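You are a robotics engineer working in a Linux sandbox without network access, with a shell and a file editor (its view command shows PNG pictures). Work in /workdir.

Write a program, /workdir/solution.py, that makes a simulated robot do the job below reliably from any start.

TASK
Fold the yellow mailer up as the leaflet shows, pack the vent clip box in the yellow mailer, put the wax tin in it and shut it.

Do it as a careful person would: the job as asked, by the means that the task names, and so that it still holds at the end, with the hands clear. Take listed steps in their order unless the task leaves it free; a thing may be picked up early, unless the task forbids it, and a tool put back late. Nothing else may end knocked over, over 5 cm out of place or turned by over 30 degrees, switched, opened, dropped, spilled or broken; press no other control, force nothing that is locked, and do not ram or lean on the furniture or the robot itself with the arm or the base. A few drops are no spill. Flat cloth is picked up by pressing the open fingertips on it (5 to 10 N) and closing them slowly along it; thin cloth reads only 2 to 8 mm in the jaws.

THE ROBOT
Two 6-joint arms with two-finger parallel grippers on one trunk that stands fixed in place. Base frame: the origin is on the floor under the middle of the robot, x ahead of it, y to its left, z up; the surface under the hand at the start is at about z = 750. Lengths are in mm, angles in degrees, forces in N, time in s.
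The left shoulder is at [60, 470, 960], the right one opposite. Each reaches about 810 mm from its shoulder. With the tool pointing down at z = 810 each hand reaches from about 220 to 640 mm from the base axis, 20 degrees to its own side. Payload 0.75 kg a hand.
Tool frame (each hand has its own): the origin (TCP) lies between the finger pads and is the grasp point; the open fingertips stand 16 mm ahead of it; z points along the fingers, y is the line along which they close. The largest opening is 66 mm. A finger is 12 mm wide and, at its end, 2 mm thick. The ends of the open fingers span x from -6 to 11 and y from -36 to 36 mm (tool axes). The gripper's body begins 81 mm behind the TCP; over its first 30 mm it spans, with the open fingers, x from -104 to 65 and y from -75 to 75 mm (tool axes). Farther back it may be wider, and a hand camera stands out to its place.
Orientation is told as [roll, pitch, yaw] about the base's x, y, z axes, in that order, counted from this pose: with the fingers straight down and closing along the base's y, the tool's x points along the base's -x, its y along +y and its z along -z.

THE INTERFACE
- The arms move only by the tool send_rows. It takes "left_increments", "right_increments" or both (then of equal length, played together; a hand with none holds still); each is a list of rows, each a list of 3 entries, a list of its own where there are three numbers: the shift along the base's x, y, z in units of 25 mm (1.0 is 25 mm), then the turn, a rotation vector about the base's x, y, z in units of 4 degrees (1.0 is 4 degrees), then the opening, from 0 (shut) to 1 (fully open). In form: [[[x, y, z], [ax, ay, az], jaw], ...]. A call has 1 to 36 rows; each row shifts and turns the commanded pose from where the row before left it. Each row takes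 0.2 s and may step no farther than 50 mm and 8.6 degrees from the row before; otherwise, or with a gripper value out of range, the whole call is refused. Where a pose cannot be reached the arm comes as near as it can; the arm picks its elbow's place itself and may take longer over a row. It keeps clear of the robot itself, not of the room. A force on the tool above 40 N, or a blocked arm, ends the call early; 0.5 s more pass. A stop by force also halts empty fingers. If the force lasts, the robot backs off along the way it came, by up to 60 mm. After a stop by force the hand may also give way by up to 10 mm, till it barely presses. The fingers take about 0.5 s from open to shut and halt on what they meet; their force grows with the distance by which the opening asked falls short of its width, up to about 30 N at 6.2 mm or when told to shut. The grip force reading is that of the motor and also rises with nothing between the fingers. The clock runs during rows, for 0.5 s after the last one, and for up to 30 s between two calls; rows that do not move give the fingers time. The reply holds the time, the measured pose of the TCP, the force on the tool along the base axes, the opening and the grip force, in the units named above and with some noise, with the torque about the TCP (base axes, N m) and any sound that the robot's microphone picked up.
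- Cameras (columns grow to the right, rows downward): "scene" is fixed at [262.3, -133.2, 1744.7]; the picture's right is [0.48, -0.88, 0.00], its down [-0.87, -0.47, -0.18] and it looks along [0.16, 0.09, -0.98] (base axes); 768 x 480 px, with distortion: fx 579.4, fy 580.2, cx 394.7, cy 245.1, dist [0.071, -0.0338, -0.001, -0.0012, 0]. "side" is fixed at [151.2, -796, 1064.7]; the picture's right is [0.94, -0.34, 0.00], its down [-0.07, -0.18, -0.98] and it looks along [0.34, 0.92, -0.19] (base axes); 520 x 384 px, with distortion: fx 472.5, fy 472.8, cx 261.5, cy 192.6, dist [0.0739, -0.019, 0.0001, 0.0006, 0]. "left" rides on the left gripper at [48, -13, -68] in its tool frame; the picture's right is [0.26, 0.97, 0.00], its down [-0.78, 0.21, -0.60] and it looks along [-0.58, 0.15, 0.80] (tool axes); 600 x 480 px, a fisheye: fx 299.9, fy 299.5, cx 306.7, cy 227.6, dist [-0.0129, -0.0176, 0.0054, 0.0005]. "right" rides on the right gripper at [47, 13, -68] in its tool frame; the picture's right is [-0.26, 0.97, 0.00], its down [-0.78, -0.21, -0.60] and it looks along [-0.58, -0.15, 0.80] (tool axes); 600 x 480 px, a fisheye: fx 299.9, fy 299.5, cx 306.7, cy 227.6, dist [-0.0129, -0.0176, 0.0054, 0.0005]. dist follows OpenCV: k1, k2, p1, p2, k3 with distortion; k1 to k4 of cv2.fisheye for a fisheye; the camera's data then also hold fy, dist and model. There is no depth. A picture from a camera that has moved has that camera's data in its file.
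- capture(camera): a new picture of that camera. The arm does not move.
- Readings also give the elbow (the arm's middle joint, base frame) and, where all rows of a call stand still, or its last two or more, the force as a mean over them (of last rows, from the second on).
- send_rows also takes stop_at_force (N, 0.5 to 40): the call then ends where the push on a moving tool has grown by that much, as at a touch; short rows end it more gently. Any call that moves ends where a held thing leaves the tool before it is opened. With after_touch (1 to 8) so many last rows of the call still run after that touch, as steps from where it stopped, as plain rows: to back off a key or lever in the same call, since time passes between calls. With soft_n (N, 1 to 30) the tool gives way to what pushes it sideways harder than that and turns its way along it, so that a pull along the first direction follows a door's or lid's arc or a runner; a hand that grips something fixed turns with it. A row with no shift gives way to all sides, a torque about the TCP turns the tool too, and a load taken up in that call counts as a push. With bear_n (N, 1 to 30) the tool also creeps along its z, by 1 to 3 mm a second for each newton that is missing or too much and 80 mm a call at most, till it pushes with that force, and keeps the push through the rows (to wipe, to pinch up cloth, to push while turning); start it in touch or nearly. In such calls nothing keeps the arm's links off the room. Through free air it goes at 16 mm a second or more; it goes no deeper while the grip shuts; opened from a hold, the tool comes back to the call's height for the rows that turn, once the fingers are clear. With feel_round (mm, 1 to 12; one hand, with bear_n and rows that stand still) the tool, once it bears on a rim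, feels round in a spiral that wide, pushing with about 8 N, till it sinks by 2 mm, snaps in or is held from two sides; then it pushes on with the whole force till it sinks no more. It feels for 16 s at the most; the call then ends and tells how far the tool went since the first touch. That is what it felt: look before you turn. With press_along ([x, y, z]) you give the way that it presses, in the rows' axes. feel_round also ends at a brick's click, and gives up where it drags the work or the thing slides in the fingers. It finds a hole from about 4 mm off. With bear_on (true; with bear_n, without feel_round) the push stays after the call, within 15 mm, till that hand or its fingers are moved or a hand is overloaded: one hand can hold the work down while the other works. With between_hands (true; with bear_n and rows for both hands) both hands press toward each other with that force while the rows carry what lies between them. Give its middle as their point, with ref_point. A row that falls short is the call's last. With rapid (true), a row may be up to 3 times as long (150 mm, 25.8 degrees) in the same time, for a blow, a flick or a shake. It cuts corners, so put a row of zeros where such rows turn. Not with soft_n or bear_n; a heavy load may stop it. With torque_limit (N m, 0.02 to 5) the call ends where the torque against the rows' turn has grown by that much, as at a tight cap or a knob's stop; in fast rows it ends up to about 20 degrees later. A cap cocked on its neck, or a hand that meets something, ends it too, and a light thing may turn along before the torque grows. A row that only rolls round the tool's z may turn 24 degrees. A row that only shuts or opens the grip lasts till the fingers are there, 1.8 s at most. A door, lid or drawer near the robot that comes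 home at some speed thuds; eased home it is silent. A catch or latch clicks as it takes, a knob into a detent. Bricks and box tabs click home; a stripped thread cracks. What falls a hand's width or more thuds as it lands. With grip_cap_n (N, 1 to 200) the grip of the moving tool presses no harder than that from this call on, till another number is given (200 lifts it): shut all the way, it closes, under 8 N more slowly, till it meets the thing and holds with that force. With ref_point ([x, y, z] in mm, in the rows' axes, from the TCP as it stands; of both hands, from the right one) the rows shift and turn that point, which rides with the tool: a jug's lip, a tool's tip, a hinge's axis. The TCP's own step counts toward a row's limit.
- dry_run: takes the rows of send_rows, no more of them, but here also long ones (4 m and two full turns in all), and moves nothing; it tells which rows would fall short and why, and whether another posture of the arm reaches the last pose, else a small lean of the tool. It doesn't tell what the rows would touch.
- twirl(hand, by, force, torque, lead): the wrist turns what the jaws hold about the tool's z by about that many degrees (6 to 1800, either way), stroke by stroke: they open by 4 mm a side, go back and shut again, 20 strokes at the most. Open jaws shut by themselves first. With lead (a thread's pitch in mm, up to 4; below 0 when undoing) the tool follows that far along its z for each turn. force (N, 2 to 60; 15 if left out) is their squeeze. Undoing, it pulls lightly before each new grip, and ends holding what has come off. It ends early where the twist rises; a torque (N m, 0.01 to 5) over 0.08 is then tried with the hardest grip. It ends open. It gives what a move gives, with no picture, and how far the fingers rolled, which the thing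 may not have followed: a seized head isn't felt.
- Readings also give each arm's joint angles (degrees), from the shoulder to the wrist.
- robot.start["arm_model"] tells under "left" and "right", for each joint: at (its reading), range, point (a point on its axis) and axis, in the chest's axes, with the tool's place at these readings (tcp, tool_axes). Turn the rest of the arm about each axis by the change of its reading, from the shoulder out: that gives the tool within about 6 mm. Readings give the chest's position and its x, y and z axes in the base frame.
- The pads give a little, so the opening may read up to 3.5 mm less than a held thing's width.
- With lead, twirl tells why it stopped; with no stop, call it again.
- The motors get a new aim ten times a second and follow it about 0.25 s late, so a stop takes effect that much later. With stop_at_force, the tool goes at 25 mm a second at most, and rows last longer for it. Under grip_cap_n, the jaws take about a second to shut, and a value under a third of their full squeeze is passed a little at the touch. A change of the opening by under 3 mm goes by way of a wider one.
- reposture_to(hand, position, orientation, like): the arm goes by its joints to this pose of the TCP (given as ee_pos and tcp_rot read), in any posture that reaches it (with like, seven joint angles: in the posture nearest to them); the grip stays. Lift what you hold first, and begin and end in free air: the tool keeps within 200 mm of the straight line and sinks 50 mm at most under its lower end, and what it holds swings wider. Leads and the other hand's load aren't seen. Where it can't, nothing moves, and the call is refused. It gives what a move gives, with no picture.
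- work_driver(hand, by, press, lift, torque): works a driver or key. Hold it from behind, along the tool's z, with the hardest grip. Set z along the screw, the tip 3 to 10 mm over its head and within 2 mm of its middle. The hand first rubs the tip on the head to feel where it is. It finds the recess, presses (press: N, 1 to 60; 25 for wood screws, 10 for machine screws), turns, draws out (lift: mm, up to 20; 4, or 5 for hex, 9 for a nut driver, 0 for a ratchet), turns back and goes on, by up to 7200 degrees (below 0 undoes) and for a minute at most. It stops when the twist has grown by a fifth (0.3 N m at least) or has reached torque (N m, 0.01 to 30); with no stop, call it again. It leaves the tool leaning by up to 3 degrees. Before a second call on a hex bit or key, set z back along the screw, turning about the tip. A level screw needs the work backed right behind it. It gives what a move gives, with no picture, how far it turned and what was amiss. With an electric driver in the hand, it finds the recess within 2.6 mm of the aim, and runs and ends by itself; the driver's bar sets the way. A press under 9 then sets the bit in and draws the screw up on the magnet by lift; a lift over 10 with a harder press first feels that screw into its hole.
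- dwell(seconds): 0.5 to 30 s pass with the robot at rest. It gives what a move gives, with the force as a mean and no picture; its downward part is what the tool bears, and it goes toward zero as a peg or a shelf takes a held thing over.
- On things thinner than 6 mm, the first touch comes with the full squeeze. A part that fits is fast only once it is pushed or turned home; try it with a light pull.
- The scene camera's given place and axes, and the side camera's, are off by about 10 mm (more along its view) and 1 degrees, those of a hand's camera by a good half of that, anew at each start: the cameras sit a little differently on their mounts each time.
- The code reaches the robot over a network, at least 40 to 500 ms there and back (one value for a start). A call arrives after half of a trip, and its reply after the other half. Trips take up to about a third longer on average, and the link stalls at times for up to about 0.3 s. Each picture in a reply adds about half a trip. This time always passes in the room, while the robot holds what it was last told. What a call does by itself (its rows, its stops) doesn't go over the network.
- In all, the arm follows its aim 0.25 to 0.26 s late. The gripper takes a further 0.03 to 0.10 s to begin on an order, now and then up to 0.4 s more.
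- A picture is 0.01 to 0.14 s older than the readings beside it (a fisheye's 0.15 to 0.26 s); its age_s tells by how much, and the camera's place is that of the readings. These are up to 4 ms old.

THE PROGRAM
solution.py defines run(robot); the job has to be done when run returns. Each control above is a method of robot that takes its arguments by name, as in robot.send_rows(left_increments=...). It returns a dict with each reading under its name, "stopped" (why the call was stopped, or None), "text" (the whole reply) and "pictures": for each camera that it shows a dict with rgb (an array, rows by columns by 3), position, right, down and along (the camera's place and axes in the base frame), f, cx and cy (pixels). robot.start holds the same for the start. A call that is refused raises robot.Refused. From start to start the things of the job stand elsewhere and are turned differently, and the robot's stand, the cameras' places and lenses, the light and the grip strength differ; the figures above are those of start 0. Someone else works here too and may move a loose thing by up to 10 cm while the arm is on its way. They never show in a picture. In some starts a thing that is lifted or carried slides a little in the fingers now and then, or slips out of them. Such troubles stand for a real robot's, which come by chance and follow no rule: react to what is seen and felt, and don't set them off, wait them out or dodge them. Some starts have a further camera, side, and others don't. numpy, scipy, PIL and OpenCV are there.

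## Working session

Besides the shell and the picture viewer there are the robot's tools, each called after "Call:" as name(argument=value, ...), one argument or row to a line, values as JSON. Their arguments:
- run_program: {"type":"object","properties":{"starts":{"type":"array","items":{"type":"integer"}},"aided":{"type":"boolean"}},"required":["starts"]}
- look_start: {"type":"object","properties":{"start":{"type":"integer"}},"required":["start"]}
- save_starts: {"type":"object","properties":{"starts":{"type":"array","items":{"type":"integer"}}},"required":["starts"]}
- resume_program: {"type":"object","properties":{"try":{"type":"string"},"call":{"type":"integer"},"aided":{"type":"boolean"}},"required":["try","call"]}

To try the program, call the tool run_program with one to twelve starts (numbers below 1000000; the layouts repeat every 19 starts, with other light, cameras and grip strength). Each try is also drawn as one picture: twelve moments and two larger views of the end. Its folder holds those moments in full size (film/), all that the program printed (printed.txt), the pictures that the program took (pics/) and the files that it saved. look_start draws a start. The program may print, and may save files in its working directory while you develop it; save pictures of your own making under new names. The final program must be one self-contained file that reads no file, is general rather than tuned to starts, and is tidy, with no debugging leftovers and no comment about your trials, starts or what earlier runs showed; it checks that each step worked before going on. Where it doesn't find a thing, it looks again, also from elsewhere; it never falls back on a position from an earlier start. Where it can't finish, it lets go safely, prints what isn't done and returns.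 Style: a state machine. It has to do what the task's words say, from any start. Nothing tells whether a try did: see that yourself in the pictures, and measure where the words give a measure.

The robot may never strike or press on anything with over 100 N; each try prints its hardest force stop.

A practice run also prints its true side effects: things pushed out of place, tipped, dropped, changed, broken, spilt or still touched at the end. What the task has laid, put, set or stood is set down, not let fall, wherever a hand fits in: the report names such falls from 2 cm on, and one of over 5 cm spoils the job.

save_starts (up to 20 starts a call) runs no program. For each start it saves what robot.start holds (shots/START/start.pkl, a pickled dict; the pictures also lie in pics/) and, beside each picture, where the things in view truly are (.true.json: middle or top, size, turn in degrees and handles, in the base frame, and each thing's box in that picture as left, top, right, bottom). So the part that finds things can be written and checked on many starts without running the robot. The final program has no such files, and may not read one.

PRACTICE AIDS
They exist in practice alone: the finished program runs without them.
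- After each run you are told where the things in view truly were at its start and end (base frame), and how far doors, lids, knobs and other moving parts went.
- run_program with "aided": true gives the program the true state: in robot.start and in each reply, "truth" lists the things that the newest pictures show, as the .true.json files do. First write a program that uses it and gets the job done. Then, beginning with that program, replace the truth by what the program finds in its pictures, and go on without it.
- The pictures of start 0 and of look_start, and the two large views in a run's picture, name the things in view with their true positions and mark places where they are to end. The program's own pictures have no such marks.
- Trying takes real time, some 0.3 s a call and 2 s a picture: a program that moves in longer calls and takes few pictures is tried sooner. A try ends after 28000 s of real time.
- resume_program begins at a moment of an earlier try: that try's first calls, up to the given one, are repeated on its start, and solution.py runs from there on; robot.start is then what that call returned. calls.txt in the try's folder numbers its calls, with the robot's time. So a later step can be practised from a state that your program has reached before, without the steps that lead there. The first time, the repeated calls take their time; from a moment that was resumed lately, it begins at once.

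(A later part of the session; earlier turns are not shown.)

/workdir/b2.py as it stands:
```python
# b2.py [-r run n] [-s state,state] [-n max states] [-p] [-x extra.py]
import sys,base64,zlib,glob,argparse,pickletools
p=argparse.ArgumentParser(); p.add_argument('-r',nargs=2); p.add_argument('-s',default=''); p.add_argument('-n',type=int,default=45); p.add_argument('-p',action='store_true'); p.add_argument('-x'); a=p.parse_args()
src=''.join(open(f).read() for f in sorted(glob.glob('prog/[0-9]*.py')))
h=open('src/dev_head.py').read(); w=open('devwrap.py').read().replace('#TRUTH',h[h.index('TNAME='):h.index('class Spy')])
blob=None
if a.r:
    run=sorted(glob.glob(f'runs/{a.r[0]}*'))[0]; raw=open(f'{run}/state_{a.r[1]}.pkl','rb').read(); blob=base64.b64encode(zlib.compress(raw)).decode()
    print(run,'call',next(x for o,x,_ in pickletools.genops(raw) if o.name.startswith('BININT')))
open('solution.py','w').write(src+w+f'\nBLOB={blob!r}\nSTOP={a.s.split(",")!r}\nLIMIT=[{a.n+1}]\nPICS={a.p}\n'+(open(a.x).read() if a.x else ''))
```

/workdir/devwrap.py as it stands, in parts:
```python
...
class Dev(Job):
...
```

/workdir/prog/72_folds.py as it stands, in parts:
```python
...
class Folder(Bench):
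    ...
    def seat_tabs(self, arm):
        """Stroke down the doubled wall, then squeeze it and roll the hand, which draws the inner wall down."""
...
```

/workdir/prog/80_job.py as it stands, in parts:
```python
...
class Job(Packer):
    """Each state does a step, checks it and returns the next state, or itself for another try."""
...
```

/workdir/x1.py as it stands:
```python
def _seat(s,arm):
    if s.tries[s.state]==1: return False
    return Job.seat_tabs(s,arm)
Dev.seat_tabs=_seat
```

Call:
resume_program(
  try="053_start5",
  call=224,
  aided=true,
)

```text
start 5: the program ran to its end; ended at 852 s after 195 calls; force stops 2, the hardest at 44 N; side effects: none; picture: runs/055_start5/film.png
truly, at the start (base frame, mm): yellow mailer middle [381.0, 16.0, 751.0], turned -115.0 degrees; vent clip box middle [557.0, 190.0, 758.0], turned -39.0 degrees; yellow mailer inside top [385.0, 14.0, 753.0], turned -115.0 degrees; wax tin middle [381.0, -228.0, 758.0], turned -19.0 degrees; yellow mailer left front ear middle [360.0, 147.0, 751.0], turned to -0.0 degrees (shut 90.0, open 0.0); yellow mailer left wall top middle [447.0, 157.0, 751.0], turned to -0.0 degrees (shut 90.0, open 0.0); yellow mailer left inner wall middle [461.0, 186.0, 751.0], turned to -0.0 degrees (shut 90.0, open 0.0); yellow mailer left outer wall middle [433.0, 127.0, 751.0], turned to -0.0 degrees (shut 90.0, open 0.0); yellow mailer right inner wall middle [302.0, -154.0, 751.0], turned to -0.0 degrees (shut 90.0, open 0.0); yellow mailer right wall top middle [315.0, -125.0, 751.0], turned to -0.0 degrees (shut 90.0, open 0.0); yellow mailer right outer wall middle [329.0, -96.0, 751.0], turned to -0.0 degrees (shut 90.0, open 0.0); yellow mailer front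 wall middle [313.0, 48.0, 751.0], turned to 0.0 degrees (shut 90.0, open 0.0); pivot cap middle [315.0, 365.0, 756.0], turned -90.0 degrees; yellow mailer right back ear middle [402.0, -115.0, 751.0], turned to 0.0 degrees (shut 90.0, open 0.0); yellow mailer left back ear middle [495.0, 84.0, 751.0], turned to 0.0 degrees (shut 90.0, open 0.0); yellow mailer right front ear middle [267.0, -52.0, 751.0], turned to -0.0 degrees (shut 90.0, open 0.0)
truly, at the end (base frame, mm): yellow mailer middle [344.0, 6.0, 751.0], turned -84.0 degrees; vent clip box middle [555.0, 229.0, 758.0], turned -11.0 degrees; yellow mailer inside top [348.0, 6.0, 753.0], turned -84.0 degrees; wax tin middle [553.0, -202.0, 758.0], turned -19.0 degrees; yellow mailer left lid wing middle [399.0, 115.0, 853.0], turned to 0.5 degrees (shut 90.0, open 0.0); yellow mailer left inner wall middle [329.0, 150.0, 786.0], turned to 11.7 degrees (shut 90.0, open 0.0); yellow mailer right lid wing middle [420.0, -90.0, 853.0], turned to 0.7 degrees (shut 90.0, open 0.0); yellow mailer right inner wall middle [363.0, -181.0, 752.0], turned to 0.7 degrees (shut 90.0, open 0.0); yellow mailer right wall top middle [360.0, -149.0, 752.0], turned to -0.7 degrees (shut 90.0, open 0.0); yellow mailer right front ear middle [321.0, -90.0, 783.0], turned to 80.3 degrees (shut 90.0, open 0.0); yellow mailer left wall top middle [329.0, 157.0, 755.0], turned to 92.2 degrees (shut 90.0, open 0.0); yellow mailer left back ear middle [385.0, 121.0, 779.0], turned to -0.7 degrees (shut 90.0, open 0.0); yellow mailer right outer wall middle [357.0, -116.0, 752.0], turned to 0.6 degrees (shut 90.0, open 0.0); yellow mailer right back ear middle [385.0, -82.0, 783.0], turned to 83.8 degrees (shut 90.0, open 0.0);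 yellow mailer left front ear middle [280.0, 110.0, 779.0], turned to -4.2 degrees (shut 90.0, open 0.0); yellow mailer left outer wall middle [332.0, 128.0, 752.0], turned to 0.0 degrees (shut 90.0, open 0.0)
truly, parts that move: yellow mailer left front ear turns from 90 (shut) to 0 (open) degrees: -0 at the start, -17.1 to -0 on the way, -4.2 at the end; yellow mailer left wall top turns from 90 (shut) to 0 (open) degrees: -0 at the start, -1.4 to 156.2 on the way, 92.2 at the end; yellow mailer left inner wall turns from 90 (shut) to 0 (open) degrees: -0 at the start, -0 to 25.2 on the way, 11.7 at the end; yellow mailer left outer wall turns from 90 (shut) to 0 (open) degrees: -0 at the start, -0.2 to 3 on the way, 0 at the end; yellow mailer right inner wall turns from 90 (shut) to 0 (open) degrees: -0 at the start, -0 to 1.1 on the way, 0.7 at the end; yellow mailer right wall top turns from 90 (shut) to 0 (open) degrees: -0 at the start, -1 to 0.3 on the way, -0.7 at the end; yellow mailer right outer wall turns from 90 (shut) to 0 (open) degrees: -0 at the start, -0.1 to 1 on the way, 0.6 at the end; yellow mailer front wall turns from 90 (shut) to 0 (open) degrees: 0 at the start, 0 to 144.3 on the way, 85.2 at the end
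```

```bash
cd /workdir && head -12 runs/055_start5/log.txt | cut -c1-200; tail -5 runs/055_start5/log.txt | cut -c1-300; python3 b2.py -r 053_start4 16 -s pack_box -x x1.py
```

```text
== 17 left_side call 224 t466
   look229 0.74/343 [7 13 -2] F 78 B 72 LFE 98(-4)
While folding the left side: a move ended early (the hand did not get there).
== 18 left_side call 230 t478
   look236 0.89/404 [7 13 -2] F 78 B 71 LFE -4 LBE -0 RFE 90(86) RBE 87
   lifted    [-12 233 8] F[-4 2 4] w0.0 @242 TILT[21 -0 15] F 64 RFE 86
   look249 0.84/342 [9 -0 -1] F 78 B 71
   clamped   [0 -63 51] F[4 5 3] w13.8 @253
   look256 0.86/223 [9 1 -1] F 86 B 87 RFE 107 RBE 104
   90 72     [-4 52 29] F[-3 5 3] w40.4 @259 M[-0 -6 -0] F 88 B 88 LFE -4 LO -0 LT 16
   in        [-3 82 26] F[3 -6 -5] w12.1 @261 M[-1 -6 -0] F 88 B 88 LFE -4 LO -0 LT 16
   stroked   [-2 83 18] F[-3 6 11] w6.5 @263 M[-1 -6 -0] F 88 B 88 LFE -4 LO 0 LT 16 LI 3
   rolled    [1 95 11] F[-1 5 2] w0.0 @409 F? 86 B 88 LO -0 LT 154 LI 24
   no click
   look417 0.85/369 [-4 -11 6] F 79 B 79 LO 2 LT 86(92) LI 19(12) RFE 85(80) RBE 87
Not done: folding the left side, folding the right side, packing the vent clip box, packing the wax tin, folding the right wing, folding the left wing, folding the tuck, shutting the lid, taking the hands away.
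end t852
runs/053_start4 call 214
```

Call:
resume_program(
  try="053_start4",
  call=214,
  aided=true,
)

```text
start 4: the program ran to its end; ended at 922 s after 169 calls; force stops 2, the hardest at 53 N; side effects: none; picture: runs/056_start4/film.png
truly, at the start (base frame, mm): yellow mailer middle [378.0, 115.0, 751.0], turned -75.0 degrees; vent clip box middle [420.0, 338.0, 758.0], turned 91.0 degrees; yellow mailer inside top [382.0, 116.0, 753.0], turned -75.0 degrees; wax tin middle [339.0, -185.0, 758.0], turned 13.0 degrees; yellow mailer right front ear middle [336.0, -11.0, 751.0], turned to -0.0 degrees (shut 90.0, open 0.0); yellow mailer right outer wall middle [411.0, -4.0, 751.0], turned to -0.0 degrees (shut 90.0, open 0.0); yellow mailer right wall top middle [419.0, -35.0, 751.0], turned to -0.0 degrees (shut 90.0, open 0.0); yellow mailer right inner wall middle [428.0, -66.0, 751.0], turned to -0.0 degrees (shut 90.0, open 0.0); yellow mailer front wall middle [305.0, 95.0, 751.0], turned to 0.0 degrees (shut 90.0, open 0.0); yellow mailer right back ear middle [479.0, 29.0, 751.0], turned to 0.0 degrees (shut 90.0, open 0.0); yellow mailer back wall middle [451.0, 135.0, 751.0], turned to -0.0 degrees (shut 90.0, open 0.0); yellow mailer right lid wing middle [550.0, 55.0, 751.0], turned to 0.0 degrees (shut 90.0, open 0.0); yellow mailer left front ear middle [277.0, 201.0, 751.0], turned to -0.0 degrees (shut 90.0, open 0.0); yellow mailer lid middle [523.0, 155.0, 751.0], turned to -0.0 degrees (shut 90.0, open 0.0); yellow mailer left outer wall middle [345.0, 233.0, 751.0], turned to -0.0 degrees (shut 90.0, open 0.0); yellow mailer left back ear middle [420.0, 241.0, 751.0], turned to 0.0 degrees (shut 90.0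, open 0.0)
truly, at the end (base frame, mm): yellow mailer middle [343.0, -45.0, 751.0], turned -89.0 degrees; vent clip box middle [564.0, 293.0, 758.0], turned 171.0 degrees; yellow mailer inside top [347.0, -44.0, 753.0], turned -89.0 degrees; wax tin middle [554.0, -185.0, 758.0], turned 14.0 degrees; yellow mailer right lid wing middle [411.0, -146.0, 853.0], turned to 0.8 degrees (shut 90.0, open 0.0); yellow mailer right front ear middle [314.0, -138.0, 782.0], turned to 83.4 degrees (shut 90.0, open 0.0); yellow mailer right back ear middle [377.0, -135.0, 783.0], turned to 86.4 degrees (shut 90.0, open 0.0); yellow mailer right wall top middle [347.0, -200.0, 752.0], turned to 0.2 degrees (shut 90.0, open 0.0); yellow mailer right outer wall middle [346.0, -168.0, 752.0], turned to 0.2 degrees (shut 90.0, open 0.0); yellow mailer right inner wall middle [348.0, -232.0, 752.0], turned to 0.1 degrees (shut 90.0, open 0.0); yellow mailer tuck flap middle [422.0, -43.0, 923.0], turned to -0.0 degrees (shut 90.0, open 0.0); yellow mailer lid middle [409.0, -43.0, 854.0], turned to -0.0 degrees (shut 90.0, open 0.0); yellow mailer left inner wall middle [338.0, 142.0, 762.0], turned to 4.7 degrees (shut 90.0, open 0.0); yellow mailer front wall middle [292.0, -46.0, 780.0], turned to 80.7 degrees (shut 90.0, open 0.0); yellow mailer back wall middle [395.0, -43.0, 781.0], turned to 79.2 degrees (shut 90.0, open 0.0); yellow mailer left lid wing middle [406.0, 60.0, 853.0], turned to 0.5 degrees (shut 90.0, open 0.0)
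truly, parts that move: yellow mailer right front ear turns from 90 (shut) to 0 (open) degrees: -0 at the start, -16.8 to 140.7 on the way, 83.4 at the end; yellow mailer right outer wall turns from 90 (shut) to 0 (open) degrees: -0 at the start, -0.1 to 0.8 on the way, 0.2 at the end; yellow mailer right wall top turns from 90 (shut) to 0 (open) degrees: -0 at the start, -1.2 to 0.7 on the way, 0.2 at the end; yellow mailer right inner wall turns from 90 (shut) to 0 (open) degrees: -0 at the start, -0 to 1.2 on the way, 0.1 at the end; yellow mailer front wall turns from 90 (shut) to 0 (open) degrees: 0 at the start, -0.2 to 144.1 on the way, 80.7 at the end; yellow mailer right back ear turns from 90 (shut) to 0 (open) degrees: 0 at the start, -3.3 to 145.7 on the way, 86.4 at the end; yellow mailer back wall turns from 90 (shut) to 0 (open) degrees: -0 at the start, -0 to 136.9 on the way, 79.2 at the end; yellow mailer right lid wing turns from 90 (shut) to 0 (open) degrees: 0 at the start, 0 to 1.2 on the way, 0.8 at the end
```

```bash
cd /workdir && cat runs/056_start4/log.txt | cut -c1-220 | head -70
```

```text
== 16 left_side call 214 t539
While folding the left side: a move ended early (the hand did not get there).
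== 17 left_side call 215 t542
   look220 0.73/381 [11 -20 -6] F 101 B 72 LFE 94(-4) LBE 1 RFE 73(83) RBE 88
While folding the left side: the fingers missed the front wall.
== 18 left_side call 225 t561
   look231 0.80/363 [7 -20 -7] F 73 B 70 LFE 133(-4) LBE -0 RFE 85 RBE 87
   lifted    [-12 234 10] F[-5 2 5] w0.2 @236 TILT[26 0 9] F 64 LFE -4
   look243 0.80/296 [6 -38 -7] F 73 B 71 LFE 133(-4)
   clamped   [-2 -66 50] F[5 4 3] w13.9 @248 RFE 99
   look251 0.88/221 [6 -38 -7] F 86 B 87 RFE 103(98) RBE 103
   90 72     [-5 53 27] F[-3 8 1] w40.4 @254 F 85 B 87 LFE -4 LO 0 LT 1 RFE 97
   in        [-3 83 26] F[4 -9 -5] w11.6 @256 F 85 B 87 LFE -4 LO 0 LT 1 RFE 97
   stroked   [1 85 14] F[-0 2 9] w6.9 @258 F 85 B 87 LFE -4 LO 0 LT 1 RFE 97
   rolled    [-5 90 8] F[-2 7 4] w0.0 @260 M[-3 1 2] F 85 B 87 LFE -4 LO 0 LT 1 RFE 96 RBE 97
   stroked   [-5 89 7] F[-4 6 3] w6.3 @263 M[-4 1 3] F? 85 B 87 LFE -4 LO 0 LT 1 LI 1 RFE 96 RBE 97
   rolled    [-6 89 9] F[-3 9 3] w0.1 @265 M[-4 1 3] F 85 B 87 LFE -4 LO 0 LT 1 RFE 95 RBE 96
   stroked   [-4 89 7] F[-3 5 3] w6.1 @268 M[-4 1 3] F? 85 B 87 LFE -4 LO 0 LT 1 LI 1 RFE 95 RBE 96
   rolled    [-6 89 8] F[-4 8 3] w0.0 @270 M[-4 1 3] F 85 B 87 LFE -4 LO 0 LT 1 RFE 95 RBE 96
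   no click
   look278 0.83/356 [0 -36 -4] F 78 B 78 LFE 131(-4) LO 3 LT -11(1) LI 10(1) RFE 82 RBE 88
== 19 left_side call 278 t686
   lifted    [-11 234 9] F[-4 2 5] w0.0 @283 TILT[22 -0 14] F 65 LFE -4 LT 1 LI 1
   look290 0.77/283 [1 -53 -4] F 79 B 76 LFE 132(-4)
   clamped   [-1 -67 50] F[4 2 4] w13.2 @294 RFE 94
   look297 0.88/215 [2 -51 -4] F 87 B 89 RFE 98(94) RBE 104
   clamped   [0 -67 51] F[3 1 5] w18.0 @299
   look302 0.89/218 [2 -51 -4] e[-1 2 -0] F 85 B 85
   90 72     [-4 53 28] F[-2 8 3] w40.3 @305 F 84 B 86 LFE -4 LO 1 LT 1
   in        [-3 83 28] F[4 -10 -6] w12.4 @307 F 84 B 86 LFE -4 LO 1 LT 1
   stroked   [0 86 14] F[-2 6 8] w7.4 @309 F 84 B 86 LFE -4 LO 1 LT 1
   rolled    [-4 90 10] F[-2 10 3] w0.2 @311 M[-2 -1 2] F? 84 B 86 LFE -4 LO 0 LT 1 LI 1 RBE 102
   stroked   [-4 88 8] F[-4 6 4] w6.1 @314 M[-3 -1 2] F? 83 B 86 LFE -4 LO 0 LT 1 LI 1 RBE 102
   rolled    [-4 89 9] F[-2 7 2] w0.1 @316 M[-3 -1 2] F? 83 B 85 LFE -4 LO 0 LT 1 LI 1 RBE 102
   stroked   [-5 89 8] F[-3 7 3] w6.1 @319 M[-3 -1 2] F? 84 B 85 LFE -4 LO 0 LT 1 LI 1 RBE 102
   rolled    [-5 89 10] F[-2 7 1] w0.3 @321 M[-3 -1 2] F? 83 B 85 LFE -4 LO 0 LT 1 LI 1 RBE 102
   no click
   look329 0.82/349 [-2 -51 -1] F 79 B 78 LFE 130(-4) LO 2 LT -10(1) LI 11(1) RFE 85 RBE 88
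== 20 left_side call 329 t801
   lifted    [-13 234 10] F[-5 2 4] w0.1 @335 TILT[21 -0 15] F 65 LFE -4 LT 1 LI 1
   look342 0.83/293 [-1 -67 -1] F 79 B 76 LFE 132(-4)
   clamped   [-1 -65 50] F[3 2 4] w13.3 @346
   look349 0.86/195 [-1 -67 -1] e[-1 2 -0] F 87 B 89 RFE 104(100) RBE 106
   clamped   [0 -65 51] F[4 3 4] w17.3 @351 RFE 100
   look354 0.86/216 [-1 -67 -1] F 86 B 85 RFE 106(99)
   90 72     [-4 53 28] F[-3 8 3] w39.9 @357 M[1 -9 1] F 87 B 87 LFE -4 LO -0 LT 13 RBE 113
   in        [-2 84 27] F[4 -10 -6] w12.3 @359 M[1 -9 1] F 87 B 87 LFE -4 LO -0 LT 13 LI 5 RBE 113
   stroked   [2 88 14] F[-2 4 8] w7.3 @361 M[0 -9 1] F 87 B 87 LFE -4 LO 0 LT 13 LI 5 RBE 113
   rolled    [-2 92 9] F[-3 10 3] w0.0 @363 M[-2 -8 2] F 86 B 87 LFE -4 LO 0 LT 13 LI 5 RBE 112
   stroked   [-3 89 8] F[-2 5 4] w6.0 @366 M[-3 -8 3] F 86 B 87 LFE -4 LO 0 LT 13 LI 5
   rolled    [-4 91 9] F[-3 10 2] w0.2 @368 M[-3 -8 3] F 86 B 87 LFE -4 LO 0 LT 13 LI 5
   stroked   [-2 86 10] F[-1 -1 3] w6.1 @371 M[-4 -8 3] F 86 B 87 LFE -4 LO 0 LT 13 LI 5
   rolled    [-5 89 8] F[-3 9 3] w0.0 @373 M[-4 -8 3] F 86 B 87 LFE -4 LO 0 LT 13 LI 5
   no click
   look381 0.80/320 [-6 -75 1] F 80 B 79 LO 2 LT -0 LI 17(5) RFE 81 RBE 86
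Not done: folding the left side, folding the right side, packing the vent clip box, packing the wax tin, folding the right wing, folding the left wing, folding the tuck, shutting the lid, taking the hands away.
end t922
```

View /workdir/runs/056_start4/film.png

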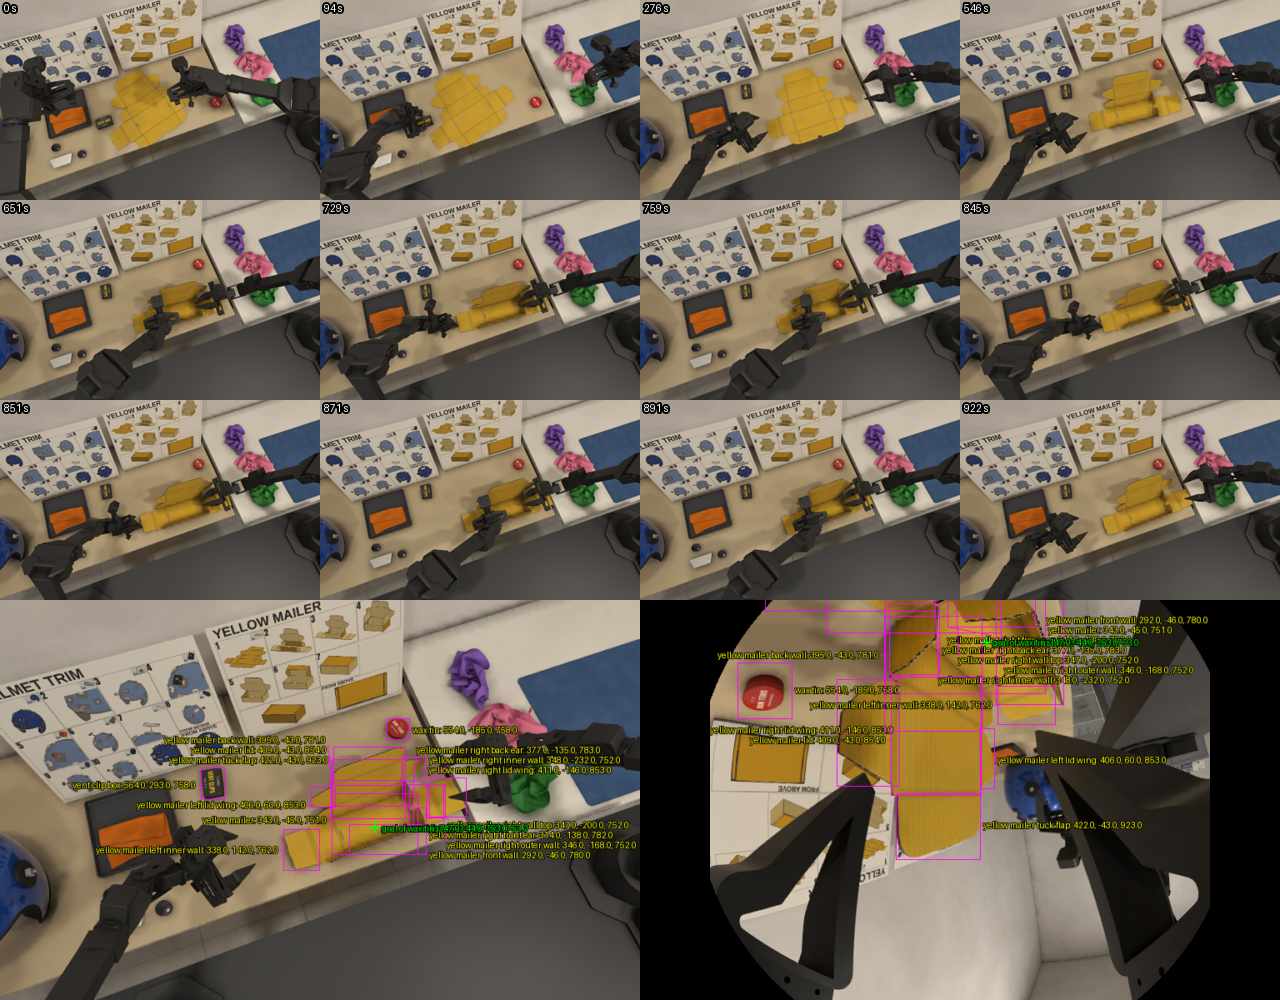

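```bash
cd /workdir && cat > x1.py <<'E'
def _seat(s,arm):
    c=s.body.robot.start['truth']; x=[t['centre'][0] for t in c if t['name']=='yellow mailer'][0]
    if s.tries[s.state]==1 and round(x) in (378,381): return False
    return Job.seat_tabs(s,arm)
Dev.seat_tabs=_seat
E
python3 b2.py -x x1.py
```

```text
(no output)
```

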